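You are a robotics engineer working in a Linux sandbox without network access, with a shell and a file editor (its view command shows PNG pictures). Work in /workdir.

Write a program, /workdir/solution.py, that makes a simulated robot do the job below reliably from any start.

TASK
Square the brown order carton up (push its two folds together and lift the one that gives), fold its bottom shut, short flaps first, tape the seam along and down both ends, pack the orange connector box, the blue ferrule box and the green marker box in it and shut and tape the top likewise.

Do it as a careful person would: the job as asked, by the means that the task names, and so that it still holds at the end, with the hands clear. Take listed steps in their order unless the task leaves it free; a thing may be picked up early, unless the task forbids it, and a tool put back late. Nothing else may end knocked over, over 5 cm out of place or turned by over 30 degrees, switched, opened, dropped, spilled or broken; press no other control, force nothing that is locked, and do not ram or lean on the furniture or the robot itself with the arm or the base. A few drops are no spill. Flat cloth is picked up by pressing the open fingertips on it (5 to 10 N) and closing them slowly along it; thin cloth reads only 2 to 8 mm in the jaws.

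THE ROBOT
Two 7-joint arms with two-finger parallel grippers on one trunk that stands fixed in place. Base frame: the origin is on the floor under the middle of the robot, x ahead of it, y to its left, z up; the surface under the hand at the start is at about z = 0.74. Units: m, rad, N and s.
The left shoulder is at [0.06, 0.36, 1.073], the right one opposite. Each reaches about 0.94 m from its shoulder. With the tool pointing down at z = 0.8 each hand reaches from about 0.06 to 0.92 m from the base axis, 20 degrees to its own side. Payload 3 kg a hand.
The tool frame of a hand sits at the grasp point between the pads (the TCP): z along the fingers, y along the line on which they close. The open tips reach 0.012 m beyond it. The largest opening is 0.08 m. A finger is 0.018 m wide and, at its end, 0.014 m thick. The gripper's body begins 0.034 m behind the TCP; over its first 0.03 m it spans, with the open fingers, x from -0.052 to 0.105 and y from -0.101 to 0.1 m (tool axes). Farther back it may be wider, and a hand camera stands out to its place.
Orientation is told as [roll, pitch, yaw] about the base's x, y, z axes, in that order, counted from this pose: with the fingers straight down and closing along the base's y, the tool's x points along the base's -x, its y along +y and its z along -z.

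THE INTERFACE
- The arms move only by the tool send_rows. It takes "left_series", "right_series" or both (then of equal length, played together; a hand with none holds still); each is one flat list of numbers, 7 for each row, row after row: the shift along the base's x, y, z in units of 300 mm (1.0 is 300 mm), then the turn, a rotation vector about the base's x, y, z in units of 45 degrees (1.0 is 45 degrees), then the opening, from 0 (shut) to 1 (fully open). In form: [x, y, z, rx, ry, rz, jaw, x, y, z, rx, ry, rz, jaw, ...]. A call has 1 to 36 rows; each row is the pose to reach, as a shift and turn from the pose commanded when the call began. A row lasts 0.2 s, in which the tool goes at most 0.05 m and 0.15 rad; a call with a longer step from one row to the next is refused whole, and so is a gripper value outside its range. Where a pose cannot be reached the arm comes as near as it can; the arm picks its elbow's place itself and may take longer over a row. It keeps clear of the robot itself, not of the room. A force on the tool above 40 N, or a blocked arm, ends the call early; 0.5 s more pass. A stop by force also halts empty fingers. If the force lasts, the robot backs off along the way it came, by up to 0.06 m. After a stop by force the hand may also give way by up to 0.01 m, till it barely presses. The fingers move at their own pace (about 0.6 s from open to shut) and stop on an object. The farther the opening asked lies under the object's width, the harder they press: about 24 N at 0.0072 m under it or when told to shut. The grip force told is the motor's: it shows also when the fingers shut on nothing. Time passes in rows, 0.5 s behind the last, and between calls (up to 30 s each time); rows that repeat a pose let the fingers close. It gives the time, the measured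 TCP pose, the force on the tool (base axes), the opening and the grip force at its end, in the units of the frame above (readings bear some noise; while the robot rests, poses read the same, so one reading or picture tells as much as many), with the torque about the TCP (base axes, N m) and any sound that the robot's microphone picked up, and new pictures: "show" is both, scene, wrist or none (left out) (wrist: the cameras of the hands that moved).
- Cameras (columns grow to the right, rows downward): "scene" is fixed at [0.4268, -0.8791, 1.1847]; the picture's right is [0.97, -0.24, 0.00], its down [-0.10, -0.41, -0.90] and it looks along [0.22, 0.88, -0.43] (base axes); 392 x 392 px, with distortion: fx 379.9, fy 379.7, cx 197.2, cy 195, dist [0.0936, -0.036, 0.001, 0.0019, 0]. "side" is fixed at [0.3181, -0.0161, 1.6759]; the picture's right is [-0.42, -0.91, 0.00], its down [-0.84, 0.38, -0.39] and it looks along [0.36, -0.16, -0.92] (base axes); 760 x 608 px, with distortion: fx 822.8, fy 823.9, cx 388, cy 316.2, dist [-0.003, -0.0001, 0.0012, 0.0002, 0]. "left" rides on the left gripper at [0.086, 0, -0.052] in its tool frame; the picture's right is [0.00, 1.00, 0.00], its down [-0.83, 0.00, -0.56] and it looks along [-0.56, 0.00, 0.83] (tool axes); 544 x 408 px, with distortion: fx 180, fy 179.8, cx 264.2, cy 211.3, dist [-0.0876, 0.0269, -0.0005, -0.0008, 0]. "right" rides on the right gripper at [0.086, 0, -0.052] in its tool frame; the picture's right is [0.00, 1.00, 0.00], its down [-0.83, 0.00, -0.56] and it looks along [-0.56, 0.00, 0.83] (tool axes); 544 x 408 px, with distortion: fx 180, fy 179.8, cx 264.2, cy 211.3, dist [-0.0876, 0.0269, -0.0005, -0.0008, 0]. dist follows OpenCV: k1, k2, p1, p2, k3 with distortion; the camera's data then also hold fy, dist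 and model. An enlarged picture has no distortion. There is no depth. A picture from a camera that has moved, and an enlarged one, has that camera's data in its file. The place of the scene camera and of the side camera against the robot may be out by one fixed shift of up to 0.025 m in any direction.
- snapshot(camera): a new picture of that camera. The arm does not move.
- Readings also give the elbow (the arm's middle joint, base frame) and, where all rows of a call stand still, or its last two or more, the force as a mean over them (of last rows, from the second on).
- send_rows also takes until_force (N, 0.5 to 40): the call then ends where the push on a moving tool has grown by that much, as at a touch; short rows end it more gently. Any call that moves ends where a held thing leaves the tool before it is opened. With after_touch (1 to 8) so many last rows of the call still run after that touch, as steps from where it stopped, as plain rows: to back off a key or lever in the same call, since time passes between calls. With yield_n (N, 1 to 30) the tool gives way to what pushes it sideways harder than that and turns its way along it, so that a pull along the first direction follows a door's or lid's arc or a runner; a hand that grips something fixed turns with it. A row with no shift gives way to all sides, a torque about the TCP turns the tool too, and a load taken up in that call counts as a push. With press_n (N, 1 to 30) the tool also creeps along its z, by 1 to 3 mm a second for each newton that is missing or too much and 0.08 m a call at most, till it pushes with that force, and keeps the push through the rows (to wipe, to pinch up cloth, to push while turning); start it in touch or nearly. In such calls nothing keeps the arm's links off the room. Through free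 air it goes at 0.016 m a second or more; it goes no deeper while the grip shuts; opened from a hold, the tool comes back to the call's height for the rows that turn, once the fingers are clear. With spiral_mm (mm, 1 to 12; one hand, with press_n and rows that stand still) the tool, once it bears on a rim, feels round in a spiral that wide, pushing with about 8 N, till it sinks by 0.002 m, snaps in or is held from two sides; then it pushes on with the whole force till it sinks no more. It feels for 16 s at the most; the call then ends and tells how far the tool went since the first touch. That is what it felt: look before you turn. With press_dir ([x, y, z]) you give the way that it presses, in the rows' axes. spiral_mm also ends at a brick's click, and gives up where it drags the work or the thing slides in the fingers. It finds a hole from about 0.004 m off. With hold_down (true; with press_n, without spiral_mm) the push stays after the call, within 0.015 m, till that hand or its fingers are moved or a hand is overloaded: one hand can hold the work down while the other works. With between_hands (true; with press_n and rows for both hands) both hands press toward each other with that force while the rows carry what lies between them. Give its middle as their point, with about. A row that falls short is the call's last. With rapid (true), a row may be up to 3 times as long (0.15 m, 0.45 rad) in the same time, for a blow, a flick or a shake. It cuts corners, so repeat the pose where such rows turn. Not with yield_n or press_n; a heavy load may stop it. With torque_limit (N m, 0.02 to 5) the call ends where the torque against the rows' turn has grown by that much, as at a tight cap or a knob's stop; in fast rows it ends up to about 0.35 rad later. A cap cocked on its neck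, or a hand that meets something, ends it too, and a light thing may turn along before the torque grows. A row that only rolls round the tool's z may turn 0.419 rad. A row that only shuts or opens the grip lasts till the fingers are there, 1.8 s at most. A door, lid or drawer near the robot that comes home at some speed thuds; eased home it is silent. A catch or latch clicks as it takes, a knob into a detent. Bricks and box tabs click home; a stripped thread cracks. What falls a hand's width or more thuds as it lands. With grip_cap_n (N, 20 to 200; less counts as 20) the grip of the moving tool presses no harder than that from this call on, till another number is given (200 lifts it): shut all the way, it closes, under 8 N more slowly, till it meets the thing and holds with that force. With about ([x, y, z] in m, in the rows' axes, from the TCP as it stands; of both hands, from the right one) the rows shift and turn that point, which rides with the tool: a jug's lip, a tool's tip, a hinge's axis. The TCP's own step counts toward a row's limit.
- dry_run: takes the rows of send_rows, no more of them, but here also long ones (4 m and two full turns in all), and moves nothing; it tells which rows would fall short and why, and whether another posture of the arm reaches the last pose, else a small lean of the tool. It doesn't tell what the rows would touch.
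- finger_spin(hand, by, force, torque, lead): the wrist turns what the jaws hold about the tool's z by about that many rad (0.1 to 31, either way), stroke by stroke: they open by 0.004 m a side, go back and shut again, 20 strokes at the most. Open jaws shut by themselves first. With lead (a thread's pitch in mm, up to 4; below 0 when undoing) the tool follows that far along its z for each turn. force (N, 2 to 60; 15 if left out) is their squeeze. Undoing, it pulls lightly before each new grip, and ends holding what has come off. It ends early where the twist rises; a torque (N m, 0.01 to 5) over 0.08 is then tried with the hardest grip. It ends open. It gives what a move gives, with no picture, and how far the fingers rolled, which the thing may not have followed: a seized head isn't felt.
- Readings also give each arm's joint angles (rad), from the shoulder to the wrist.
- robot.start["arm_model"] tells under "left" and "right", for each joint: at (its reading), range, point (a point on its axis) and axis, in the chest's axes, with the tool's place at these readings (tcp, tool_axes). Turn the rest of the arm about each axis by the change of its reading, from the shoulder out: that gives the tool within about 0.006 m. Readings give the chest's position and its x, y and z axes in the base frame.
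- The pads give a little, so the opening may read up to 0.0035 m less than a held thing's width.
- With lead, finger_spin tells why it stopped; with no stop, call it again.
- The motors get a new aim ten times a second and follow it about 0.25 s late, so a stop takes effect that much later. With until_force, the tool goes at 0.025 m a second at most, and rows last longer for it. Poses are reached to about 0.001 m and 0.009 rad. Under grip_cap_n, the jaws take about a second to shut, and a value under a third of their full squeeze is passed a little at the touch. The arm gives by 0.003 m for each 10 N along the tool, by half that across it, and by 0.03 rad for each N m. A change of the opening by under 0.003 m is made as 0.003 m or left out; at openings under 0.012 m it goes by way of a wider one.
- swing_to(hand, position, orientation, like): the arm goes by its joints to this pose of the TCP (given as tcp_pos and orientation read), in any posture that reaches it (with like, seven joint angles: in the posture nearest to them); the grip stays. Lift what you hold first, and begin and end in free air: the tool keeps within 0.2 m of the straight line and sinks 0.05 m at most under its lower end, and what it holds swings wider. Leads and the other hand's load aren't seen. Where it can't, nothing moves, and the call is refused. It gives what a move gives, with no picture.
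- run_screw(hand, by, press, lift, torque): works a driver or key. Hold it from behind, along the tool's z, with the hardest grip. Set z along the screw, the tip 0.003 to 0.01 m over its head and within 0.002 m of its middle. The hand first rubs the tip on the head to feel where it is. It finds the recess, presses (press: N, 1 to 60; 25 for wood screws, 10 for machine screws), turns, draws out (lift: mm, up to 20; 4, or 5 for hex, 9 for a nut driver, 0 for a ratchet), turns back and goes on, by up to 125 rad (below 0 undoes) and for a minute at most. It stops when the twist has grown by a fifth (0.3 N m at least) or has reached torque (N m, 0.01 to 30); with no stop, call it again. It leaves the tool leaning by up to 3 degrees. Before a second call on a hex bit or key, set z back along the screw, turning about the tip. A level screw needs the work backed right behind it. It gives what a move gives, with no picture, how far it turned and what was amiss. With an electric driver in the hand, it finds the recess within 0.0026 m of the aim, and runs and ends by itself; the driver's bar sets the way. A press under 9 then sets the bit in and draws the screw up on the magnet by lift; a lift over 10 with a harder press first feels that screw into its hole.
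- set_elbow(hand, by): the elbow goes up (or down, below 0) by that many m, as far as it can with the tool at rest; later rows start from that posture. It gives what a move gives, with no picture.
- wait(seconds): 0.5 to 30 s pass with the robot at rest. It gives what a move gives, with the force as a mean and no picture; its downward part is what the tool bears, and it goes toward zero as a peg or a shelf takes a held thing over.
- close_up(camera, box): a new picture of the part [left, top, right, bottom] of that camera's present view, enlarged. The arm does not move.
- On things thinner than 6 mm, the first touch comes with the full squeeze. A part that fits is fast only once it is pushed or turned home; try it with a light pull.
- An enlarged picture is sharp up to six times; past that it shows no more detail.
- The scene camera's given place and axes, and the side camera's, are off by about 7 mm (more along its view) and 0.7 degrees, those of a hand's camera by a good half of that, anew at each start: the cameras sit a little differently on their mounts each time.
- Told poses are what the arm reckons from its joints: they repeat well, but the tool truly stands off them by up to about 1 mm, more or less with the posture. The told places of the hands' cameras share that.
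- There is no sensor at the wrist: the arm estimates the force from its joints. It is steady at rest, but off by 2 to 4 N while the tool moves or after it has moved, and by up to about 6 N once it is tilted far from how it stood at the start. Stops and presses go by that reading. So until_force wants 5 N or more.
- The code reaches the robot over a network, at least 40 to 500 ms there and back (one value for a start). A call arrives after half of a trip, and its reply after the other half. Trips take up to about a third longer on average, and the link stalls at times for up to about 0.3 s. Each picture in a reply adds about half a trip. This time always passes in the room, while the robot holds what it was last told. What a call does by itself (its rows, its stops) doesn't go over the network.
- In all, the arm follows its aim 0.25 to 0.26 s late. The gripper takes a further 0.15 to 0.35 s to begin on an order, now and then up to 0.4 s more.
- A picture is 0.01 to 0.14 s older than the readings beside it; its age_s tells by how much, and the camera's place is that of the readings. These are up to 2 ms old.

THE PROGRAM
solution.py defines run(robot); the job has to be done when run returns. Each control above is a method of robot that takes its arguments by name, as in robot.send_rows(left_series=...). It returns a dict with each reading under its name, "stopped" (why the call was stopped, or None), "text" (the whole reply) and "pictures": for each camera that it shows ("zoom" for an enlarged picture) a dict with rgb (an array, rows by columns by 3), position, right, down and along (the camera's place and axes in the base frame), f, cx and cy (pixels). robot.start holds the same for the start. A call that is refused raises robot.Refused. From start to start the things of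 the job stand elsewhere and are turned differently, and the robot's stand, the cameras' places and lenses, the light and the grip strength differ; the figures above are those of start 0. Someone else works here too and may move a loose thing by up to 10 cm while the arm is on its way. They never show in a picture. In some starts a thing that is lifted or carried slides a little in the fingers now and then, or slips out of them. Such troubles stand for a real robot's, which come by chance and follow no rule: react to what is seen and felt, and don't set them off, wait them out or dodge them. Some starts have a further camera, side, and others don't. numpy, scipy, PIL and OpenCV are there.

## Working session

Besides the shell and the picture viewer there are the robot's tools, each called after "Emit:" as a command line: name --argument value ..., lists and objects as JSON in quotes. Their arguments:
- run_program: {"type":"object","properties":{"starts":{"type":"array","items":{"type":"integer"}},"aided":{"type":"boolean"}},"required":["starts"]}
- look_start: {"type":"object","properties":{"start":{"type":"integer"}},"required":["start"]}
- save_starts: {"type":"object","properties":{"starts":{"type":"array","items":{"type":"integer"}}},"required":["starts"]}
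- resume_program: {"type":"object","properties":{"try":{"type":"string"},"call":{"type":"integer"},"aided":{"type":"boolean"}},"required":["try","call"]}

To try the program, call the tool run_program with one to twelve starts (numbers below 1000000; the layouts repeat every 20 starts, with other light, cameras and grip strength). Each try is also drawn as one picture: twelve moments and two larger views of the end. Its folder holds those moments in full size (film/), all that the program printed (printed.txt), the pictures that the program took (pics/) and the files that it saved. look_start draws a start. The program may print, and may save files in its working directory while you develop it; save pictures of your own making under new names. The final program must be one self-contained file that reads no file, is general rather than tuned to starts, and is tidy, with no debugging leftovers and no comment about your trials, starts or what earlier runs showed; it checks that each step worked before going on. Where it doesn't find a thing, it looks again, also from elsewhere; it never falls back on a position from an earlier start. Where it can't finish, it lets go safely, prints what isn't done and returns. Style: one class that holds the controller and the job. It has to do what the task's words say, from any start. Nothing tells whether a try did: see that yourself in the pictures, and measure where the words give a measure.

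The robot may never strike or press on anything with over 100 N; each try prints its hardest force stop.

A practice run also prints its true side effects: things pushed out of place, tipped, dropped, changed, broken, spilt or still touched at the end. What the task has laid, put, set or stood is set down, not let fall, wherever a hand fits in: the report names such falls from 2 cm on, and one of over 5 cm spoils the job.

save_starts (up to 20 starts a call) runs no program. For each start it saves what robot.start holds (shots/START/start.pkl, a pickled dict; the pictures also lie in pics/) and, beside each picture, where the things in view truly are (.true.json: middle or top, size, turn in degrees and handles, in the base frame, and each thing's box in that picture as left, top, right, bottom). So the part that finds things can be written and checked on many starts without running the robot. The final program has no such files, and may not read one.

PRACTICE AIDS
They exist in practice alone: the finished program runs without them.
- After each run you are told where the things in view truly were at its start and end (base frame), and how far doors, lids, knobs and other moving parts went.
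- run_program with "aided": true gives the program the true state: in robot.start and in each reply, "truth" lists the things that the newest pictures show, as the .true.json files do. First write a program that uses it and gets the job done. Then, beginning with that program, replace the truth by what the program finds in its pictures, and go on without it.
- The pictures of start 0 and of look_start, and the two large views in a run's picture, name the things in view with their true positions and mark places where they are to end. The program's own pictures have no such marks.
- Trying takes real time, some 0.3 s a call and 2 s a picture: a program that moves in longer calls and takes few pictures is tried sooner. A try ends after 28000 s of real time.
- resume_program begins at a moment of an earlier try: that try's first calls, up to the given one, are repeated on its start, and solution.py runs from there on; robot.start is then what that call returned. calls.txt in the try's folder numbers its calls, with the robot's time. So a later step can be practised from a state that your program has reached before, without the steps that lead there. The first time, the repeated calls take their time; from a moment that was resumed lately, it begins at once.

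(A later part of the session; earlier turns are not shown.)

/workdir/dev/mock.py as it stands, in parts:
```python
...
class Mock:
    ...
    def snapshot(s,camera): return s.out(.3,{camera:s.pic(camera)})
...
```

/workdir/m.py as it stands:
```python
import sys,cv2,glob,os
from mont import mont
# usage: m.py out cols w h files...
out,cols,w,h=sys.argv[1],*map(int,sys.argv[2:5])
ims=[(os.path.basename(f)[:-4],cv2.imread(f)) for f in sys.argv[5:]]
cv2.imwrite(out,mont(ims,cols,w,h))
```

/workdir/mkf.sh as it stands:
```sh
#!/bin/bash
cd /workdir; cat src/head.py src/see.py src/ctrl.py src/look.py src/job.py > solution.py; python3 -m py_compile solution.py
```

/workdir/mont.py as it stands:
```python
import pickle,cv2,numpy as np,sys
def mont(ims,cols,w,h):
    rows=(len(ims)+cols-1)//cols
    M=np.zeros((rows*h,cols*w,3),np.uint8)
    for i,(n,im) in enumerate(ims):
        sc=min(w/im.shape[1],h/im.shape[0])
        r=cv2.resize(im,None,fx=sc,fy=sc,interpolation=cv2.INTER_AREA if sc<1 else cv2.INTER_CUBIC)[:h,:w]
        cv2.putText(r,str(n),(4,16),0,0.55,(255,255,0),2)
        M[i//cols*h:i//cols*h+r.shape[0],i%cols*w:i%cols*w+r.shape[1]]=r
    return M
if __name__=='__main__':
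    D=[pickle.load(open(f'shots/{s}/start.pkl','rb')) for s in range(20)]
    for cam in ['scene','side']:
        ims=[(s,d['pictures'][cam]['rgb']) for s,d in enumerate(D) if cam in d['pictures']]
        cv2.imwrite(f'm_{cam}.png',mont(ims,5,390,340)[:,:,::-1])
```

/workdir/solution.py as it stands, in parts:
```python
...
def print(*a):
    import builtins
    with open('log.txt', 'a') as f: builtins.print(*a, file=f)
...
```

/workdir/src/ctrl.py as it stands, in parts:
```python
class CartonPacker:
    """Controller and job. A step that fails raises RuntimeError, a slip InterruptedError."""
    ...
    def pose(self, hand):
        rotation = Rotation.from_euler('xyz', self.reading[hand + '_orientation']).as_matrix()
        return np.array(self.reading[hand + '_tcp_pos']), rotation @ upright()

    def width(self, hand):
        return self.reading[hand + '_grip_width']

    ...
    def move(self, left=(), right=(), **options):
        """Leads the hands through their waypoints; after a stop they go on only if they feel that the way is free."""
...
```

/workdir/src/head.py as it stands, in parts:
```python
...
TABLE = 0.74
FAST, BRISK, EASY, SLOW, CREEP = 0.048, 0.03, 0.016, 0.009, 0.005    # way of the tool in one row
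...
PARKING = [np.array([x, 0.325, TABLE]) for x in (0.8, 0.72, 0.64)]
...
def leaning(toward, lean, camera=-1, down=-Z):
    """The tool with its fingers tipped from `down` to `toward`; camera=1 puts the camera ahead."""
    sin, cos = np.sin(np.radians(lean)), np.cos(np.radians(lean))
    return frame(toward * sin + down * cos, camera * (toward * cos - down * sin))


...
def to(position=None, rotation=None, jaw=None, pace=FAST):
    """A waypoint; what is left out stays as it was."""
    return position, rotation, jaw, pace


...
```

```bash
cd /workdir; sed -n 186,250p runs/081_start150/log.txt | cut -c1-200; python m.py v.png 2 600 480 runs/081_start150/film/08* runs/081_start150/film/09* runs/081_start150/film/10* runs/081_start150/film/11*
```

```text
#214 t505 overlook<find_carton |l p[0.41  0.281 1.078] |r p[ 0.41  -0.058  1.079] 
    V43 carton [0.46  0.113] 12.1 d[-0.  1.] 0.3 [  2.  -0. -43.   0. -44.] cpu0.1
       flaps [  0. -43.   0. -44.] 
#217 t511 bend_flaps<spread_top |l p[0.536 0.136 0.978] |r p[0.379 0.088 0.976] 
#218 t515 bend_flaps<spread_top |l p[0.628 0.148 0.853] e[  70.3   14.6 -138.8] |r p[0.293 0.077 0.853] e[ -69.8  -14.7 -138.6] stopped in row 19 (left hand): FAKE
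#219 t517 bend_flaps<spread_top |l p[0.62  0.147 0.867] |r p[0.3   0.078 0.867] 
#220 t518 bend_flaps<spread_top |l p[0.557 0.134 0.992] |r p[0.363 0.092 0.991] 
#221 t523 overlook<find_carton |l p[0.417 0.276 1.073] |r p[ 0.408 -0.05   1.072] e[ 0.5  0.3 -1.4] 
#222 t524 overlook<find_carton |l p[0.409 0.283 1.078] |r p[ 0.41  -0.058  1.076] e[ 0.3 -0.3 -1.6] 
    V44 carton [0.458 0.11 ] 10.4 d[-2. -3.] -1.7 [  2. -44. -43. -45. -43.] cpu0.1
       flaps [-44. -43. -45. -43.] 
#225 t526 pack<<module> |r p[ 0.45 -0.28  1.08] 
#226 t530 pick_box<pack_box |l p[0.8   0.325 0.87 ] 
    V45 green marker box [0.815 0.326] 91 (0.1, 0.032, 0.048)
#228 t532 pick_box<pack_box |l p[0.815 0.326 0.816] 
#229 t534 pick_box<pack_box |l p[0.815 0.326 0.785] 
    V46 between True [0.815 0.326] 91
#231 t536 pick_box<pack_box |l p[0.815 0.326 0.786] w31.0 g25 M[ 0.1 -0.   0.1] 
#232 t544 carry_box<pack_box |l p[0.516 0.126 1.005] 
#233 t546 pick_box<pack_box |l p[0.64  0.326 0.869] 
    V47 blue ferrule box [0.636 0.325] 90 
#235 t548 pick_box<pack_box |l p[0.637 0.324 0.804] 
#236 t550 pick_box<pack_box |l p[0.636 0.324 0.773] 
    V48 between True [0.636 0.325] 90
#238 t552 pick_box<pack_box |l p[0.636 0.324 0.774] w48.8 g25 M[-0.1 -0.2  0.1] 
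#239 t560 carry_box<pack_box |l p[0.409 0.106 0.993] 
#240 t563 pick_box<pack_box |l p[0.72  0.325 0.869] 
    V49 orange connector box [0.718 0.325] 90 
#242 t564 pick_box<pack_box |l p[0.719 0.324 0.808] 
#243 t566 pick_box<pack_box |l p[0.719 0.325 0.778] 
    V50 between True [0.718 0.325] 90
#245 t568 pick_box<pack_box |l p[0.718 0.325 0.778] w51.0 g25 M[ 0.3 -0.1  0.2] 
#246 t570 carry_box<pack_box |l p[0.718 0.326 0.892] e[ 258.3  210.4 -102.5] stopped in row 4 (left hand): the held thing left the tool; the commanded pose is now the measured one
#247 t571 carry_box<pack_box |l p[0.717 0.326 1.04 ] 
    V51 orange connector box [0.719 0.325] 89 
#249 t574 pick_box<pack_box |l p[0.718 0.325 0.87 ] 
    V52 orange connector box [0.717 0.326] 88 
#251 t576 pick_box<pack_box |l p[0.717 0.327 0.81 ] e[-0.   0.6  1.5] 
#252 t577 pick_box<pack_box |l p[0.717 0.326 0.778] 
    V53 between True [0.717 0.326] 88
#254 t580 pick_box<pack_box |l p[0.717 0.326 0.779] w51.0 g25 M[0.1 0.1 0.2] 
#255 t587 carry_box<pack_box |l p[0.46  0.115 0.994] 
#256 t590 overlook<find_carton |l p[0.408 0.28  1.078] |r p[ 0.409 -0.061  1.077] 
    V54 carton [0.458 0.11 ] 10.3 d[0. 0.] -0.1 [  2. -45. -43. -46. -43.] cpu0.1
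       flaps [-45. -43. -46. -43.] 
    V54 inside {'green marker box', 'orange connector box', 'blue ferrule box'}
#260 t600 bend_flaps<fold_top |l p[0.522 0.121 0.845] |r p[0.392 0.098 0.846] e[0.1 0.3 1.3] 
#261 t603 bend_flaps<fold_top |l p[0.608 0.137 0.988] |r p[0.308 0.082 0.989] 
#262 t605 overlook<find_carton |l p[0.408 0.28  1.078] |r p[ 0.407 -0.06   1.079] 
    V55 carton [0.456 0.107] 8.3 d[-2. -2.] -2.0 [  2.  56. -43.  56. -43.] cpu0.1
       flaps [ 56. -43.  56. -43.] 
#266 t612 fold_top<<module> |l p[0.45  0.147 0.855] |r p[ 0.484 -0.084  0.862] 
#267 t618 fold_top<<module> |r p[0.461 0.07  0.878] e[ 0.5 -1.6  2. ] 
#268 t626 fold_top<<module> |l p[0.451 0.144 0.877] e[0.5 1.3 1.1] F[2. 6. 4.] 
#269 t629 bend_flaps<press_long_flaps |l p[0.442 0.203 0.975] |r p[0.47  0.011 0.976] 
#270 t632 overlook<find_carton |l p[0.406 0.277 1.078] |r p[ 0.405 -0.062  1.078] 
    V56 carton [0.455 0.114] 8.4 d[-0.  6.] 0.1 [ 2. 90. 43. 90. 38.] cpu0.1
       flaps [90. 43. 90. 38.] 
#273 t640 shift<slide_carton |l p[0.586 0.213 0.933] |r p[0.415 0.026 0.934] 
#274 t644 overlook<find_carton |l p[0.45  0.289 1.078] |r p[ 0.45  -0.05   1.078] 
    V57 carton [0.495 0.119] 11.0 d[-5. -1.] -1.0 [ 2. 90. 42. 90. 39.] cpu0.1
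       flaps [90. 42. 90. 39.] 
#277 t647 tape_near_half<tape |r p[ 0.45 -0.28  1.08] 
#279 t655 hold_flaps<tape_near_half |l p[0.592 0.136 0.86 ] e[ 0.5 -1.1  3.8] F[ 2. -0. 10.] 
#280 t658 over_gun<take_gun |r p[ 0.378 -0.613  0.937] 
```

View /workdir/v.png

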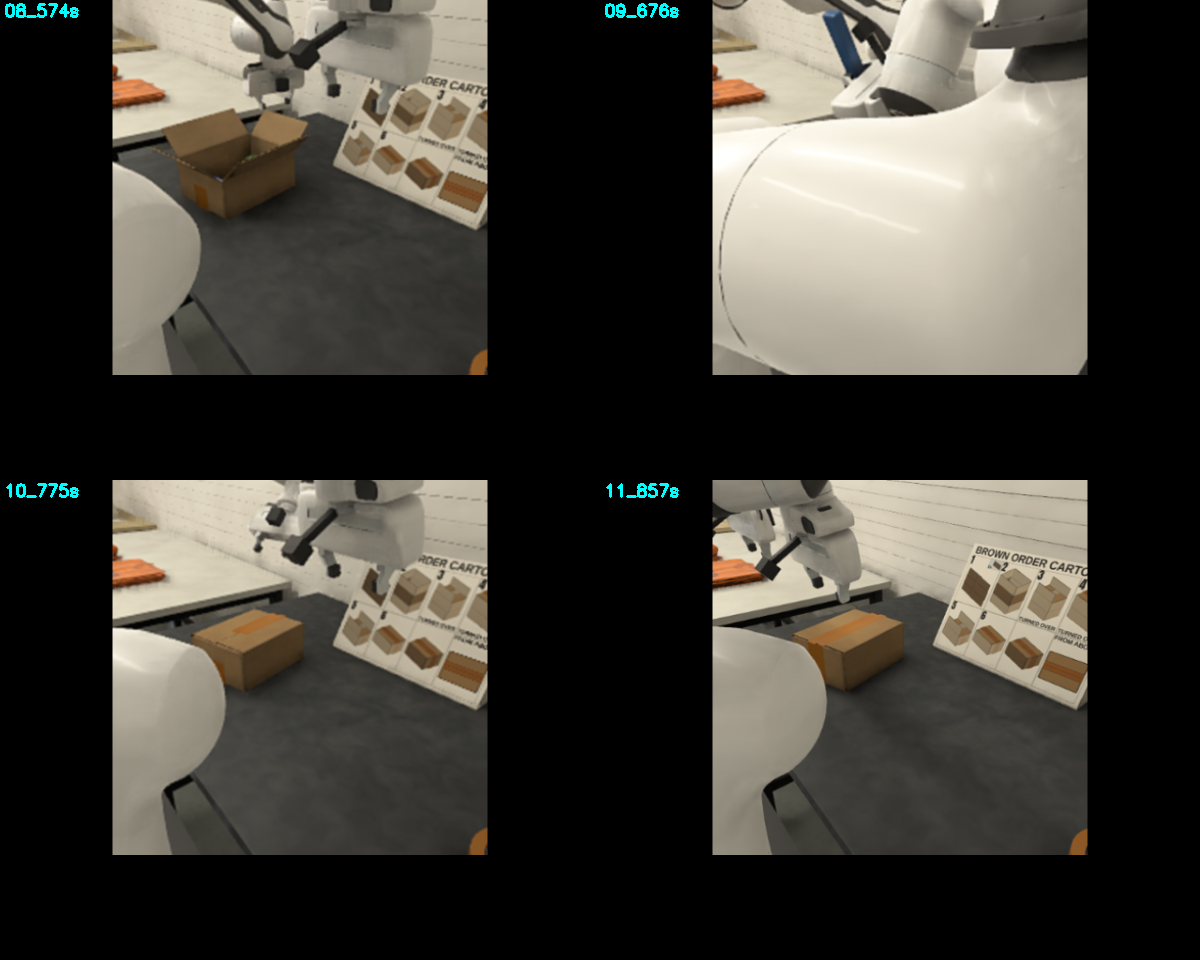

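```bash
cd /workdir; sed -n 1,48p runs/081_start150/log.txt | cut -c1-200; ls runs/ | grep start150
```

```text
#1 t2 overlook<survey |l p[0.421 0.199 1.101] e[ 1.4 -0.8  0.6] |r p[ 0.421 -0.34   1.1  ] 
#4 t6 survey<survey |l p[0.499 0.2   1.02 ] |r p[ 0.5  -0.36  1.06] 
    V2 survey cpu0.7 flat [ 0.502 -0.15 ] 8 gun [ 0.417 -0.597] 2 [0.618 0.147] 160 [0.416 0.072] 115 [0.443 0.2  ] 109 [-1.  1. -4.  1. -2.  4.] [ 1.  3. 10.  5.  3.  2.]
#7 t11 pick_box<park_box |l p[0.617 0.148 0.87 ] 
    V3 green marker box [0.617 0.143] 159 
#9 t13 pick_box<park_box |l p[0.615 0.145 0.8  ] e[-1.7  1.5  0.1] 
#10 t15 pick_box<park_box |l p[0.616 0.144 0.76 ] e[-1.3  0.9 -0.6] 
    V4 between False [0.617 0.143] 159
#12 t17 pick_box<park_box |l p[0.615 0.144 0.86 ] e[-1.6  0.7 -0.5] 
#13 t18 pick_box<park_box |l p[0.616 0.144 0.87 ] e[-1.4  0.5 -0.2] 
    V5 green marker box [0.67  0.212] 162 
#15 t20 pick_box<park_box |l p[0.668 0.212 0.87 ] e[-1.8  0.6 -0.4] 
    V6 green marker box [0.668 0.208] 161 
#17 t22 pick_box<park_box |l p[0.667 0.209 0.8  ] e[-1.6  0.9 -0.4] 
#18 t24 pick_box<park_box |l p[0.667 0.209 0.761] e[-1.7  0.6 -0.2] 
    V7 between True [0.668 0.208] 161
#20 t26 pick_box<park_box |l p[0.667 0.209 0.761] e[-1.8  0.5 -0.3] w47.0 g25 M[0.1 0.  0. ] 
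#21 t31 carry_box<park_box |l p[0.798 0.326 0.852] e[-1.6  0.5  0.1] 
#22 t34 pick_box<park_box |l p[0.442 0.201 0.87 ] e[-1.4  1.2 -0.3] 
    V8 orange connector box [0.445 0.2  ] 109 
#24 t35 pick_box<park_box |l p[0.443 0.201 0.808] e[-2.   0.9 -0.2] 
#25 t37 pick_box<park_box |l p[0.443 0.201 0.769] e[-1.4  0.9 -0.4] 
    V9 between True [0.445 0.2  ] 109
#27 t39 pick_box<park_box |l p[0.443 0.201 0.769] e[-1.5  0.9 -0.1] w51.2 g25 M[ 0.2 -0.1  0. ] 
#28 t43 carry_box<park_box |l p[0.718 0.326 0.859] e[-1.7  0.9 -0.9] 
#29 t46 pick_box<park_box |l p[0.414 0.073 0.87 ] e[-1.9  0.7 -0.4] 
    V10 blue ferrule box [0.415 0.073] 115 
#31 t48 pick_box<park_box |l p[0.413 0.074 0.804] e[-1.4  0.8  0.2] 
#32 t50 pick_box<park_box |l p[0.413 0.074 0.764] e[-1.5  1.1 -0.5] 
    V11 between True [0.415 0.073] 115
#34 t52 pick_box<park_box |l p[0.413 0.074 0.765] e[-1.7  1.  -0.2] w49.0 g25 M[ 0.1 -0.   0. ] 
#35 t56 carry_box<park_box |l p[0.638 0.326 0.856] e[-1.6  1.  -0.1] 
#36 t59 find_flat_carton<find_flat_carton |l p[0.502 0.021 0.97 ] e[-0.7  1.5 -0.3] |r p[ 0.502 -0.32   0.97 ] 
    V12 flat [ 0.502 -0.151] 8.0 [ 0.502 -0.151] 8
#41 t70 lay_flat_carton<square_up |l p[0.512 0.11  0.812] w0.0 g18 M[ 0.1  0.  -0. ] |r p[ 0.428 -0.071  0.812] w0.0 g20 M[-0.  -0.1 -0.1] 
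#42 t71 find_flat_carton<find_flat_carton |l p[0.47  0.19  0.969] |r p[ 0.47  -0.151  0.97 ] 
    V13 flat [0.471 0.015] -40.9 [0.471 0.015] -41
#47 t80 lay_flat_carton<square_up |l p[0.541 0.175 0.812] w0.0 g14 M[ 0.2 -0.1  0.1] |r p[ 0.399 -0.135  0.812] w0.0 g19 M[-0.   0.1 -0. ] 
#48 t82 find_flat_carton<find_flat_carton |l p[0.47 0.19 0.97] |r p[ 0.47  -0.15   0.971] 
    V14 flat [0.471 0.02 ] -88.9 [0.471 0.02 ] -89
#52 t88 square_up<erect |l p[0.468 0.22  0.755] e[0.2 4.8 0.4] F[ 1. 13.  2.] |r p[ 0.476 -0.178  0.758] e[ 0.8 -4.7 -0.4] F[  0. -13.   0.] 
#53 t94 square_up<erect |l p[0.468 0.226 0.76 ] e[0.3 2.6 0.1] F[ 3.  7. -1.] |r p[ 0.473 -0.025  0.917] e[0.6 0.5 6.4] F[-0. -5. 13.] 
#54 t97 square_up<erect |l p[0.466 0.361 0.93 ] 
#55 t103 square_up<erect |r p[ 0.474 -0.129  0.933] 
#56 t106 overlook<square_up |l p[0.421 0.26  1.071] |r p[ 0.42  -0.079  1.07 ] 
    V15 carton [0.469 0.046] -87.9 d[ -1. -44.] 1.0 [60.] cpu0.0
#62 t122 stand_up<erect |l p[0.468 0.175 0.828] e[-0.4  5.7  2.3] F[-0. 17. 11.] |r p[ 0.48  -0.081  0.827] e[ 2.4 -3.1  1.6] F[ 2. -5.  2.] 
#63 t126 stand_up<erect |l p[0.492 0.207 0.869] F[ 1. 19. 10.] |r p[ 0.503 -0.046  0.871] F[  2. -12.  10.] 
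071_start150
081_start150
```

```bash
cd /workdir; grep -n "green marker box \[" runs/071_start150/log.txt | cut -c1-120; grep -h "box \[.*(0\." runs/0[5-8]*/log.txt | head; grep -l "box \[.*(0\." runs/0[5-8]*/log.txt; ls runs/081_start150/pics | head -80 | tr '\n' ' '
```

```text
5:    V3 green marker box [0.617 0.143] 159 
    V6 orange connector box [0.461 0.102] 114 (0.09, 0.04, 0.052)
    V37 blue ferrule box [0.774 0.251] 129 (0.08, 0.036, 0.05)
    V45 green marker box [0.815 0.326] 91 (0.1, 0.032, 0.048)
runs/071_start138/log.txt
runs/071_start140/log.txt
runs/081_start150/log.txt
000_left.json 000_left.png 000_right.json 000_right.png 000_scene.json 000_scene.png 000_side.json 000_side.png 002_left.json 002_left.png 003_right.json 003_right.png 006_left.json 006_left.png 007_right.json 007_right.png 010_left.json 010_left.png 013_left.json 013_left.png 017_left.json 017_left.png 019_left.json 019_left.png 023_left.json 023_left.png 028_left.json 028_left.png 032_left.json 032_left.png 037_left.json 037_left.png 041_left.json 041_left.png 049_left.json 049_left.png 050_right.json 050_right.png 056_left.json 056_left.png 058_right.json 058_right.png 063_left.json 063_left.png 064_right.json 064_right.png 075_left.json 075_left.png 076_right.json 076_right.png 086_left.json 086_left.png 087_right.json 087_right.png 094_left.json 094_left.png 095_right.json 095_right.png 101_left.json 101_left.png 102_right.json 102_right.png 107_left.json 107_left.png 108_right.json 108_right.png 114_right.json 114_right.png 119_right.json 119_right.png 121_right.json 121_right.png 124_right.json 124_right.png 143_right.json 143_right.png 146_right.json 146_right.png 150_left.json 150_left.png 
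```

```bash
cd /workdir; P=runs/081_start150/pics; python m.py v.png 3 544 408 $P/019_left.png $P/023_left.png $P/028_left.png $P/037_left.png $P/049_left.png $P/075_left.png $P/086_left.png $P/101_left.png $P/107_left.png
```

```text
(no output)
```

View /workdir/v.png

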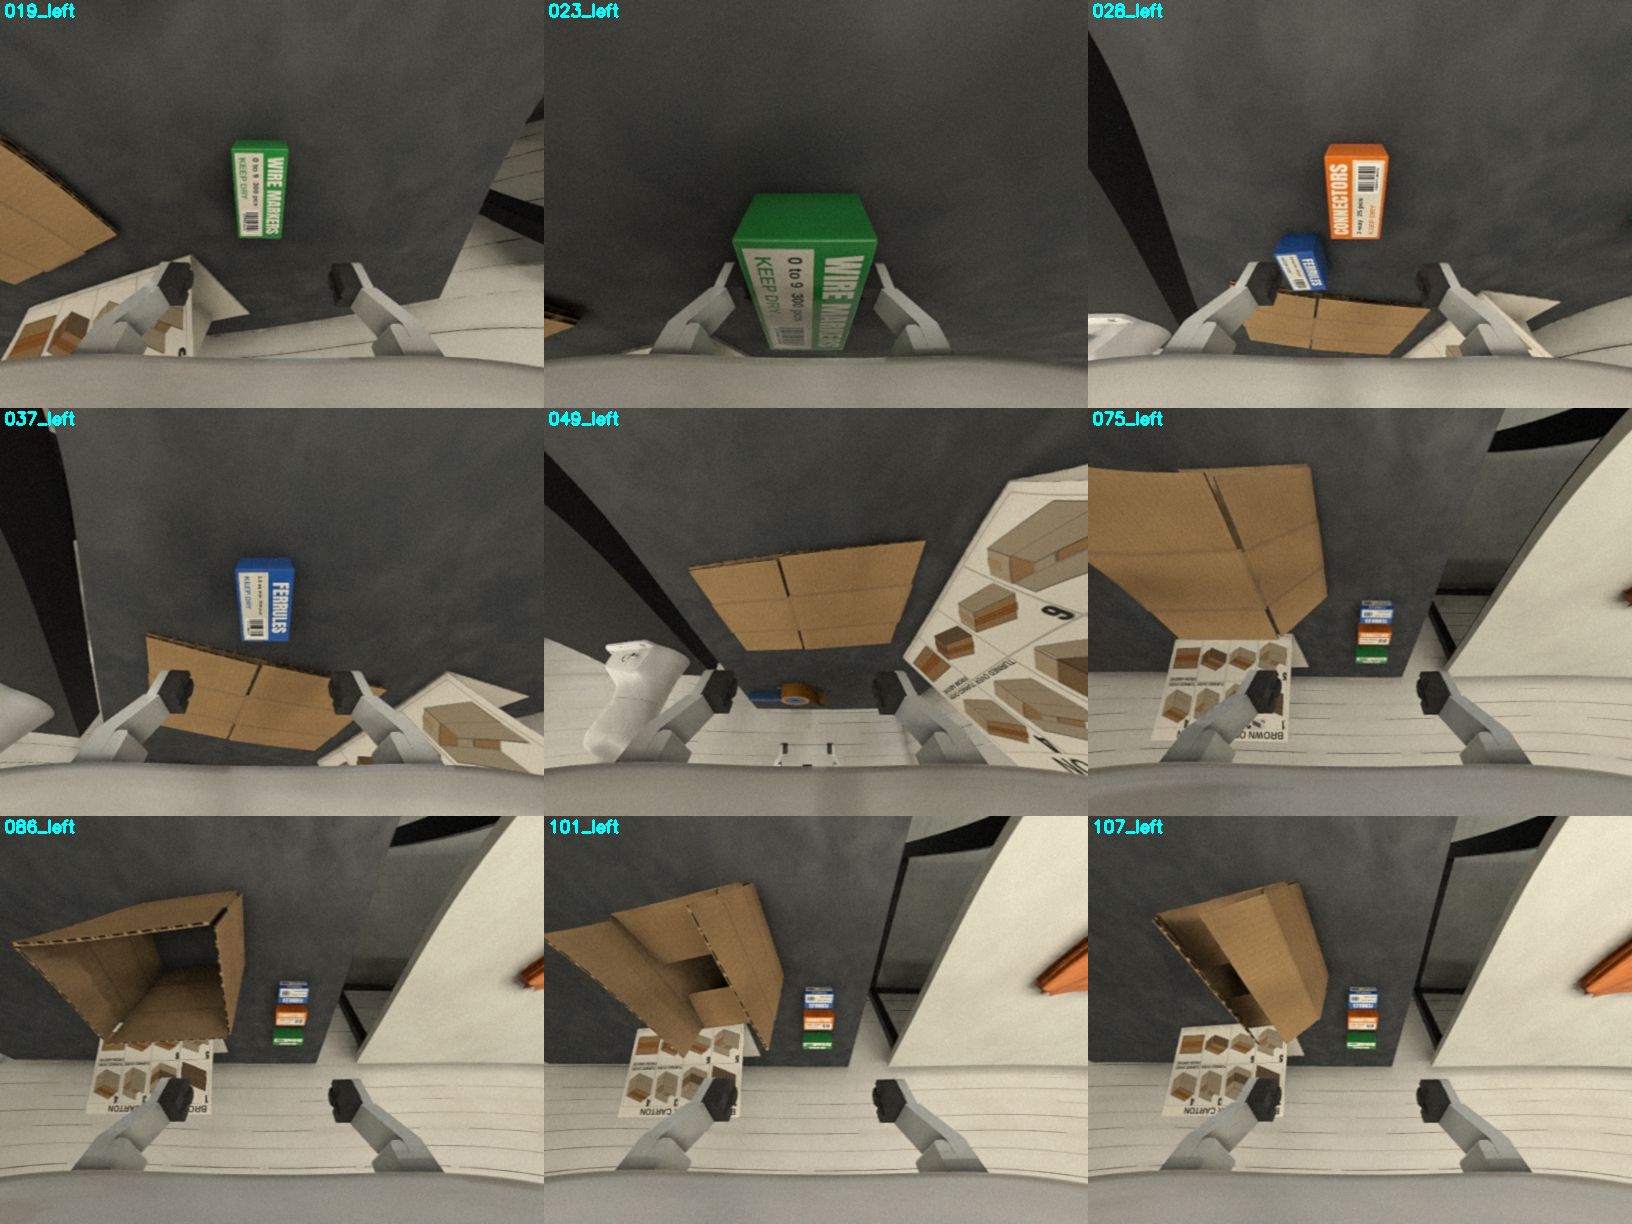

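```bash
cd /workdir; sed -n 18,37p runs/081_start150/calls.txt | cut -c1-160; printf 'def run(robot):\n    robot.wait(seconds=1)\n' > solution.py
```

```text
18 24.3 s send_rows
19 24.4 s snapshot
20 26.3 s send_rows
21 31.0 s send_rows
22 33.5 s send_rows
23 33.6 s snapshot
24 34.9 s send_rows
25 37.1 s send_rows
26 37.3 s snapshot
27 39.2 s send_rows
28 43.2 s send_rows
29 46.0 s send_rows
30 46.2 s snapshot
31 47.5 s send_rows
32 49.7 s send_rows
33 49.9 s snapshot
34 51.8 s send_rows
35 56.2 s send_rows
36 59.2 s send_rows
37 61.3 s swing_to
```

Emit:
resume_program --try "081_start150" --call 21

```text
start 150: the program ran to its end; ended at 33 s after 1 calls; force stops 0; side effects: none; picture: runs/082_start150/film.png
truly, at the start (base frame, m): brown order carton middle [0.425, -0.161, 0.742], turned 8.0 degrees; orange connector box middle [0.448, 0.199, 0.76], turned 109.0 degrees; brown order carton inside top [0.431, -0.205, 0.823], turned 8.0 degrees; blue ferrule box middle [0.418, 0.071, 0.758], turned -64.0 degrees; green marker box middle [0.62, 0.143, 0.756], turned -21.0 degrees; brown order carton back bottom flap middle [0.596, -0.23, 0.751], turned to 0.0 degrees (shut 90.0, open 0.0); brown order carton front bottom flap middle [0.437, -0.251, 0.742], turned to 0.0 degrees (shut 90.0, open 0.0); brown order carton left bottom flap middle [0.407, -0.252, 0.748], turned to 0.0 degrees (shut 90.0, open 0.0); brown order carton right bottom flap middle [0.625, -0.222, 0.745], turned to -0.0 degrees (shut 90.0, open 0.0); brown order carton back wall middle [0.583, -0.139, 0.751], turned to 178.0 degrees (shut 90.0, open 0.0); brown order carton left wall middle [0.395, -0.165, 0.748], turned to 2.0 degrees (shut 90.0, open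 0.0); blue tape gun middle [0.417, -0.598, 0.769], turned 2.0 degrees; brown order carton back top flap middle [0.571, -0.049, 0.751], turned to 0.0 degrees (shut 90.0, open 0.0); brown order carton right top flap middle [0.601, -0.048, 0.745], turned to -0.0 degrees (shut 90.0, open 0.0); brown order carton front top flap middle [0.412, -0.07, 0.742], turned to 0.0 degrees (shut 90.0, open 0.0); brown order carton left top flap middle [0.383, -0.078, 0.748], turned to 0.0 degrees (shut 90.0, open 0.0)
truly, at the end (base frame, m): brown order carton middle [0.425, -0.161, 0.742], turned 8.0 degrees; orange connector box middle [0.448, 0.199, 0.76], turned 109.0 degrees; brown order carton inside top [0.431, -0.205, 0.823], turned 8.0 degrees; blue ferrule box middle [0.418, 0.071, 0.758], turned -64.0 degrees; green marker box middle [0.817, 0.322, 0.764], turned -90.0 degrees; brown order carton front bottom flap middle [0.437, -0.251, 0.742], turned to 0.0 degrees (shut 90.0, open 0.0); brown order carton left bottom flap middle [0.407, -0.252, 0.748], turned to 0.0 degrees (shut 90.0, open 0.0); brown order carton back bottom flap middle [0.596, -0.23, 0.751], turned to 0.0 degrees (shut 90.0, open 0.0); brown order carton right bottom flap middle [0.625, -0.222, 0.745], turned to -0.0 degrees (shut 90.0, open 0.0); blue tape gun middle [0.417, -0.598, 0.769], turned 2.0 degrees; brown order carton left wall middle [0.395, -0.165, 0.748], turned to 2.0 degrees (shut 90.0, open 0.0); brown order carton back wall middle [0.583, -0.139, 0.751], turned to 178.0 degrees (shut 90.0, open 0.0); brown order carton right top flap middle [0.601, -0.048, 0.745], turned to -0.0 degrees (shut 90.0, open 0.0); brown order carton left top flap middle [0.383, -0.078, 0.748], turned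 to 0.0 degrees (shut 90.0, open 0.0); brown order carton front top flap middle [0.412, -0.07, 0.742], turned to 0.0 degrees (shut 90.0, open 0.0); brown order carton back top flap middle [0.571, -0.049, 0.751], turned to 0.0 degrees (shut 90.0, open 0.0)
truly, parts that move: brown order carton back bottom flap turns from 90 (shut) to 0 (open) degrees: 0 at the start, 0 to 0 on the way, 0 at the end; brown order carton front bottom flap turns from 90 (shut) to 0 (open) degrees: 0 at the start, 0 to 0 on the way, 0 at the end; brown order carton left bottom flap turns from 90 (shut) to 0 (open) degrees: 0 at the start, 0 to 0 on the way, 0 at the end; brown order carton right bottom flap turns from 90 (shut) to 0 (open) degrees: -0 at the start, -0 to -0 on the way, -0 at the end; brown order carton back wall turns from 90 (shut) to 0 (open) degrees: 178 at the start, 178 to 178 on the way, 178 at the end; brown order carton left wall turns from 90 (shut) to 0 (open) degrees: 2 at the start, 2 to 2 on the way, 2 at the end; brown order carton back top flap turns from 90 (shut) to 0 (open) degrees: 0 at the start, 0 to 0 on the way, 0 at the end; brown order carton right top flap turns from 90 (shut) to 0 (open) degrees: -0 at the start, -0 to -0 on the way, -0 at the end
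```

```bash
cd /workdir; cat src/head.py src/see.py src/ctrl.py src/look.py src/job.py > solution.py; cat >> solution.py <<'E'

def run(robot):
    s = CartonPacker(robot); s.aim['left'] = (*s.pose('left'), 0)
    grip = s.pose('left')[0]; goal = PARKING[0] + Z * (grip[2] - TABLE + 0.001)
    def show(tag):
        r = robot.snapshot(camera='left'); print(tag, s.reading['left_tcp_pos'], s.reading['left_contact_force'], s.width('left'), s.reading['stopped'])
    s.move([to(grip + Z * 0.05), to(goal + Z * 0.05, leaning(Y, 0, 1))]); show('over')
    s.move([to(goal + Z * 0.008)]); show('near')
    s.move([to(goal, pace=SLOW)]); show('down')
    s.move([to(jaw=0.88)]); show('open')
    s.move([to(goal + Z * 0.09)]); show('up')
E
```

```text
(no output)
```

Emit:
resume_program --try "081_start150" --call 20

```text
start 150: the program crashed; ended at 29 s after 1 calls; force stops 0; side effects: none; picture: runs/083_start150/film.png
truly, at the start (base frame, m): brown order carton middle [0.425, -0.161, 0.742], turned 8.0 degrees; orange connector box middle [0.448, 0.199, 0.76], turned 109.0 degrees; brown order carton inside top [0.431, -0.205, 0.823], turned 8.0 degrees; blue ferrule box middle [0.418, 0.071, 0.758], turned -64.0 degrees; green marker box middle [0.62, 0.143, 0.756], turned -21.0 degrees; brown order carton back bottom flap middle [0.596, -0.23, 0.751], turned to 0.0 degrees (shut 90.0, open 0.0); brown order carton front bottom flap middle [0.437, -0.251, 0.742], turned to 0.0 degrees (shut 90.0, open 0.0); brown order carton left bottom flap middle [0.407, -0.252, 0.748], turned to 0.0 degrees (shut 90.0, open 0.0); brown order carton right bottom flap middle [0.625, -0.222, 0.745], turned to -0.0 degrees (shut 90.0, open 0.0); brown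 order carton back wall middle [0.583, -0.139, 0.751], turned to 178.0 degrees (shut 90.0, open 0.0); brown order carton left wall middle [0.395, -0.165, 0.748], turned to 2.0 degrees (shut 90.0, open 0.0); blue tape gun middle [0.417, -0.598, 0.769], turned 2.0 degrees; brown order carton back top flap middle [0.571, -0.049, 0.751], turned to 0.0 degrees (shut 90.0, open 0.0); brown order carton right top flap middle [0.601, -0.048, 0.745], turned to -0.0 degrees (shut 90.0, open 0.0); brown order carton front top flap middle [0.412, -0.07, 0.742], turned to 0.0 degrees (shut 90.0, open 0.0); brown order carton left top flap middle [0.383, -0.078, 0.748], turned to 0.0 degrees (shut 90.0, open 0.0)
truly, at the end (base frame, m): brown order carton middle [0.425, -0.161, 0.742], turned 8.0 degrees; orange connector box middle [0.448, 0.199, 0.76], turned 109.0 degrees; brown order carton inside top [0.431, -0.205, 0.823], turned 8.0 degrees; blue ferrule box middle [0.418, 0.071, 0.758], turned -64.0 degrees; green marker box middle [0.799, 0.322, 0.756], turned -89.0 degrees; brown order carton front bottom flap middle [0.437, -0.251, 0.742], turned to 0.0 degrees (shut 90.0, open 0.0); brown order carton left bottom flap middle [0.407, -0.252, 0.748], turned to 0.0 degrees (shut 90.0, open 0.0); brown order carton back bottom flap middle [0.596, -0.23, 0.751], turned to 0.0 degrees (shut 90.0, open 0.0); brown order carton right bottom flap middle [0.625, -0.222, 0.745], turned to -0.0 degrees (shut 90.0, open 0.0); blue tape gun middle [0.417, -0.598, 0.769], turned 2.0 degrees; brown order carton left wall middle [0.395, -0.165, 0.748], turned to 2.0 degrees (shut 90.0, open 0.0); brown order carton back wall middle [0.583, -0.139, 0.751], turned to 178.0 degrees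 (shut 90.0, open 0.0); brown order carton right top flap middle [0.601, -0.048, 0.745], turned to -0.0 degrees (shut 90.0, open 0.0); brown order carton left top flap middle [0.383, -0.078, 0.748], turned to 0.0 degrees (shut 90.0, open 0.0); brown order carton front top flap middle [0.412, -0.07, 0.742], turned to 0.0 degrees (shut 90.0, open 0.0); brown order carton back top flap middle [0.571, -0.049, 0.751], turned to 0.0 degrees (shut 90.0, open 0.0)
truly, parts that move: brown order carton back bottom flap turns from 90 (shut) to 0 (open) degrees: 0 at the start, 0 to 0 on the way, 0 at the end; brown order carton front bottom flap turns from 90 (shut) to 0 (open) degrees: 0 at the start, 0 to 0 on the way, 0 at the end; brown order carton left bottom flap turns from 90 (shut) to 0 (open) degrees: 0 at the start, 0 to 0 on the way, 0 at the end; brown order carton right bottom flap turns from 90 (shut) to 0 (open) degrees: -0 at the start, -0 to -0 on the way, -0 at the end; brown order carton back wall turns from 90 (shut) to 0 (open) degrees: 178 at the start, 178 to 178 on the way, 178 at the end; brown order carton left wall turns from 90 (shut) to 0 (open) degrees: 2 at the start, 2 to 2 on the way, 2 at the end; brown order carton back top flap turns from 90 (shut) to 0 (open) degrees: 0 at the start, 0 to 0 on the way, 0 at the end; brown order carton right top flap turns from 90 (shut) to 0 (open) degrees: -0 at the start, -0 to -0 on the way, -0 at the end
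Traceback (most recent call last):
  File "solution.py", line 1180, in run
    s.move([to(grip + Z * 0.05), to(goal + Z * 0.05, leaning(Y, 0, 1))]); show('over')
    ~~~~~~^^^^^^^^^^^^^^^^^^^^^^^^^^^^^^^^^^^^^^^^^^^^^^^^^^^^^^^^^^^^^^
  File "solution.py", line 438, in move
    self.send(series, **options)
    ~~~~~~~~~^^^^^^^^^^^^^^^^^^^
  File "solution.py", line 397, in send
    raise InterruptedError(stopped)
InterruptedError: stopped in row 11 (left hand): the held thing left the tool; the commanded pose is now the measured one
```

```bash
cd /workdir; ./mkf.sh; cat src/see.py; python3 -m pyflakes solution.py 2>&1 | head; grep -n -E "open\(|pickle|imwrite|truth|print\(" solution.py; awk 'length>130' solution.py | wc -l; wc -l solution.py
```

```text
# -------------------------------------------------------------------- shape models
# A model is a list of convex parts, each a colour and its corner points, drawn in that order.

def block(low, high):
    return np.array(list(product(*zip(low, high))), float)


def disc(centre, radius, half_height):
    return np.array([centre + along(angle) * radius + Z * height
                     for angle in range(0, 360, 15) for height in (-half_height, half_height)])


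def placed(parts, x, y, heading, rise=0.0):
    return [(colour, points @ turn(Z, heading).T + (x, y, TABLE + rise)) for colour, points in parts]


def on_table(pose):
    """x, y and heading as a point on the table and a heading."""
    return over(pose), pose[2]


def box_model(name, size):
    return [(name, block(np.multiply(size, (-0.5, -0.5, 0)), np.multiply(size, (0.5, 0.5, 1))))]


def flat_model():
    """The flat carton; the fold that gives lies along +x and a little off the table."""
    length, width = FLAT_HALF
    return [('card', np.vstack([block((-length + 0.001, -width, 0.003), (-length + 0.001, width, 0.005)),
                                block((SLOT, -width, 0.006), (length, width, 0.0125))]))]


def sleeve_model(angle):
    """The carton lying on a long wall, with its end walls at an angle to the table."""
    wall = turn(Y, -angle) @ X * HALF_SHORT
    floor = block((-EDGE, -FLAT_HALF[1], wall[2] + 0.003), (EDGE, FLAT_HALF[1], wall[2] + 0.003))
    return [('card', np.vstack([floor - wall, floor + wall]))]


def carton_model(height, skew, *flaps):
    """The standing carton; its upper flaps (far, left, near, right) are folded in by the given angles."""
    long, short = X * HALF_LONG, along(90 + skew) * (HALF_SHORT + 0.001)
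    rim = np.array([long - short, long + short, short - long, -long - short]) + Z * (height - BOARD)
    parts = [('card', np.vstack([rim, rim * (1, 1, 0)]))]
    for side, angle in enumerate(flaps):
        ends = rim[[side, (side + 1) % 4]] - Z * (BOARD, 0)[side % 2]
        crease = (ends[1] - ends[0]) / np.linalg.norm(ends[1] - ends[0])
        hinge = ends + np.outer((0.005, -0.005), crease)
        parts.append(('card', np.vstack([on_flap(hinge, np.cross(Z, crease), angle, radius, gap)
                                         for radius in (0, FLAP) for gap in (-0.001, 0.001)])))
    return parts


def gun_model(lie):
    """What shows of the gun's handle, roll, hub and side plate as it lies on the table."""
    twist, pitch, rise, _ = GUN_LIES[lie]
    parts, roll = [('blue', block((-0.154, -0.028, -0.014), (-0.026, -0.006, 0.014)))], disc(ROLL, 0.0515, 0.024)
    if 'edge' in lie:
        parts.append(('orange', np.vstack([roll, disc(ROLLER, ROLLER_RADIUS, 0.024)])))
    else:
        parts += [('orange', roll), ('blue', disc(ROLL + turn(X, twist) @ Z * 0.025, 0.0365, 0.002))]
    if lie == 'wrong face':
        plate = np.array([(-0.04, 0.025, 0), (0.066, 0.025, 0), (0.153, -0.053, 0), (-0.04, -0.031, 0)])
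        parts.append(('pale', plate - Z * 0.027))
    return [(colour, points @ (turn(Y, pitch) @ turn(X, twist)).T + Z * rise) for colour, points in parts]


# -------------------------------------------------------------------- fitting models to pictures

def make_view(picture, mount, cut):
    """A hand picture without distortion, as one map per colour, cut off at a slope below its middle."""
    def above(values, level, width):
        return np.clip(0.5 + (values - level) / width, 0, 1)

    lens = np.array([[picture['f'], 0, picture['cx']], [0, picture['fy'], picture['cy']], [0, 0, 1]])
    white = np.median(picture['rgb'][-24:, 200:-200], axis=(0, 1))    # the gripper's body
    rgb = cv2.undistort(picture['rgb'], lens, np.array(picture['dist'], float)) * (white[1] / white)
    red, green, blue = np.log(rgb[:int(picture['cy'] + cut * picture['f'])] + 8).astype(np.float32).transpose(2, 0, 1)
    warmth = red - blue
    maps = {'orange': above(warmth, 0.85, 0.3), 'blue': above(-warmth, 0.3, 0.3),
            'green': above(green - np.maximum(red, blue), 0.15, 0.15)}
    maps['card'] = above(warmth, 0.3, 0.3) - above(warmth, 1.2, 0.3) / 2
    maps['pale'] = above(blue - np.percentile(blue, 30), 0.45, 0.3) * above(-warmth, -0.35, 0.2)
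    for name in BOXES:
        own = maps[name.split()[0]]
        whole = np.minimum(own + maps['pale'] * cv2.dilate(own, np.ones((25, 25))), 1)
        maps[name] = cv2.morphologyEx(whole, cv2.MORPH_CLOSE, np.ones((5, 5)))
    return dict(maps, warmth=warmth, light=green, lens=lens, mount=mount, position=np.array(picture['position']),
                axes=np.array([picture[key] for key in ('right', 'down', 'along')]))


def project(view, points):
    """The pixels of points; `mount` is the shift and turn by which the camera sits off its told place."""
    local = (points - view['position']) @ view['axes'].T - view['mount'][:3]
    pixels = (local + np.cross(view['mount'][3:], local)) @ view['lens'].T
    return pixels[..., :2] / np.maximum(pixels[..., 2:], 0.005)


def read(image, pixels):
    """An image's values at an array of pixels; nan outside it."""
    return cv2.remap(image.astype(np.float32), pixels.astype(np.float32), None, cv2.INTER_LINEAR, borderValue=np.nan)


def sample(views, colour, points):
    """The mean of a map at an array of points in space, over the views that show them; nan where none does."""
    values = np.array([read(view[colour], project(view, points)) for view in views])
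    count = np.isfinite(values).sum(0)
    return np.nansum(values, 0) / np.where(count, count, np.nan)


def draw(view, parts):
    """One mask for each colour of a model."""
    masks = {colour: np.zeros(view['light'].shape, np.uint8) for colour, _ in parts}
    for colour, points in parts:
        outline = cv2.convexHull(np.round(project(view, points) * 16).astype(np.int32))
        for other, mask in masks.items():
            cv2.fillConvexPoly(mask, outline, int(other == colour), shift=4)
    return masks


def match_outline(view, parts, reach):
    """Pairs points on a model's outlines with edges of their colour that lie within reach (pixels).

    Returns how many points are in view, and a function that tells how far a changed model misses the edges.
    """
    masks, offsets = draw(view, parts), np.arange(-reach - 2, reach + 3)
    pairs, in_view = [], 0
    for number, (colour, corners) in enumerate(parts):
        pixels = project(view, corners)
        ring = cv2.convexHull(pixels.astype(np.float32), returnPoints=False)[:, 0]
        sides = pixels[np.roll(ring, -1)] - pixels[ring]
        lengths = np.linalg.norm(sides, axis=1) + 1e-9
        counts = np.clip(lengths / 3, 1, 150).astype(int)
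        part = np.concatenate([(np.arange(count) + 0.5) / count for count in counts])[:, None]
        start, end = (np.eye(len(corners))[np.repeat(ends, counts)] for ends in (ring, np.roll(ring, -1)))
        blends, normals = start + (end - start) * part, np.repeat(sides[:, ::-1] * (1, -1) / lengths[:, None], counts, 0)
        spots = project(view, blends @ corners)
        lines = spots[:, None] + normals[:, None] * offsets[:, None]
        drawn, seen = read(masks[colour], lines), read(view[colour], lines)
        visible = drawn[:, reach] - drawn[:, reach + 4] > 0.7
        drops, middles = np.nan_to_num(seen[:, :-4] - seen[:, 4:]).clip(0), offsets[2:-2]
        best = middles[(drops * (1 - 0.4 * (middles / reach) ** 2)).argmax(1)]
        drops *= abs(middles - best[:, None]) <= 3
        good = visible & (drops.max(1) > 0.55)
        edges = (spots[good] * normals[good]).sum(1) + drops[good] @ middles / drops[good].sum(1)
        pairs.append((number, blends[good], normals[good], edges))
        in_view += visible.sum()
    return in_view, lambda view, parts: np.concatenate([
        (project(view, blends @ parts[number][1]) * normals).sum(1) - edges for number, blends, normals, edges in pairs])


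def adjust(scene, start, spreads, reaches):
    """Changes the numbers that make a scene, a list of views with their models, till the outlines match.

    The spreads tell how far each number may be expected to be off. Returns the numbers, and the share
    of the outlines that then lies on edges.
    """
    def miss(numbers):
        return np.concatenate([match(*seen) for match, seen in zip(matches, scene(*numbers))])

    numbers, spreads = np.array(start, float), np.array(spreads)
    for reach in reaches:
        in_view, matches = zip(*(match_outline(*seen, reach) for seen in scene(*numbers)))
        misses = miss(numbers)
        slopes = np.array([miss(numbers + step) - misses for step in np.diag(spreads) / 100]) * 100
        weighted = slopes * 0.1 / (1 + (misses * 4 / reach) ** 2)
        numbers -= spreads * np.linalg.solve(weighted @ slopes.T + np.eye(len(spreads)),
                                             weighted @ misses + (numbers - start) / spreads)
    return numbers, np.sum(abs(miss(numbers)) < 2.5) / max(sum(in_view), 20)


def fit(views, model, start, spreads, reaches=(24, 24, 16, 12, 8, 6, 5, 5)):
    return adjust(lambda *numbers: product(views, [model(*numbers)]), start, spreads, reaches)


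def search(views, parts, around, reach):
    """The place and heading, within reach of a point, at which a model's plan covers its colours best."""
    cell, heights = 0.004, {colour: TABLE + points[:, 2].mean() for colour, points in parts}
    half = int(max(np.linalg.norm(points[:, :2], axis=1).max() for _, points in parts) / cell) + 1
    offsets = np.arange(-int(reach / cell) - half, int(reach / cell) + half + 1) * cell
    grid = np.dstack(np.broadcast_arrays(around[0] + offsets, around[1] + offsets[:, None], 0))
    plans = {colour: np.nan_to_num(2 * sample(views, colour, grid + Z * height) - 1, nan=-0.3).astype(np.float32)
             for colour, height in heights.items()}
    above = dict(light=np.zeros((2 * half + 1,) * 2), position=-Z * 100, axes=np.eye(3), mount=np.zeros(6),
                 lens=np.array([[100 / cell, 0, half], [0, 100 / cell, half], [0, 0, 1]]))
    found = []
    for heading in range(-180, 180, 4):
        score = sum(cv2.matchTemplate(plans[colour], mask.astype(np.float32), cv2.TM_CCORR)
                    for colour, mask in draw(above, placed(parts, 0, 0, heading)).items())
        row, column = np.unravel_index(score.argmax(), score.shape)
        found.append((score.max(), *grid[row + half, column + half, :2], heading))
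    return max(found)[1:]


def locate(views, parts, around, reach):
    """Finds a rigid thing on the table: its x, y and heading, and how well it fits as far as it is in view."""
    pose, match = fit(views, partial(placed, parts), search(views, parts, around, reach), SPREADS)
    middles = np.array([[corners.mean(0) for _, corners in placed(parts, *pose)]])
    return pose, match * np.isfinite(sample(views, 'light', middles)).mean()


def locate_flat(views, around, reach):
    """Finds the flat carton; the dark slots between its flaps tell which way round it lies."""
    def darkness(heading):
        lines = np.array([[(SLOT + off, side * out, 0.0125) for off in np.linspace(-0.012, 0.012, 13)]
                          for side in (1, -1) for out in np.linspace(0.065, 0.115, 6)])
        light = np.array([sample([view], 'light', placed([(None, lines)], x, y, heading)[0][1]) for view in views])
        depth = np.median(light, -1) - light.min(-1)
        return np.nansum(depth) / max(np.isfinite(depth).sum(), 1)

    (x, y, heading), _ = locate(views, flat_model(), around, reach)
    heading = max(heading, heading + 180, key=darkness)
    return fit(views, partial(placed, flat_model()), (x, y, wrap(heading)), SPREADS, (6, 5, 5))


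def handle_points(view):
    """Points along the top of the handle that the hand holds; its width in a row tells how far off it is."""
    (focal, _, middle), (_, _, level) = view['lens'][:2]
    column, lit = int(middle), view['light'] > 3.3
    blue = lit & (view['warmth'] < np.median(view['warmth'][lit[:, column], column]) + 0.3)
    blue = binary_closing(blue, np.ones((1, 25))) & lit[:, [column]]
    depths = focal * HANDLE_WIDTH / np.maximum(blue[:, column:].argmin(1) + blue[:, column - 1::-1].argmin(1), 1)
    local = [(0, depth * (row - level) / focal, depth) for row, depth in enumerate(depths) if 0.026 < depth < 0.07]
    return view['position'] + (np.reshape(local, (-1, 3)) + view['mount'][:3]) @ view['axes']
python3.13: No module named pyflakes
905:            print('the %s slipped out of the fingers into the carton' % name)
1167:                print('Stopped: %s. Not done: %s.' % (trouble, ', '.join(name for name, _ in steps[index:])))
1169:        print('The carton is packed and taped.')
3
1173 solution.py
```

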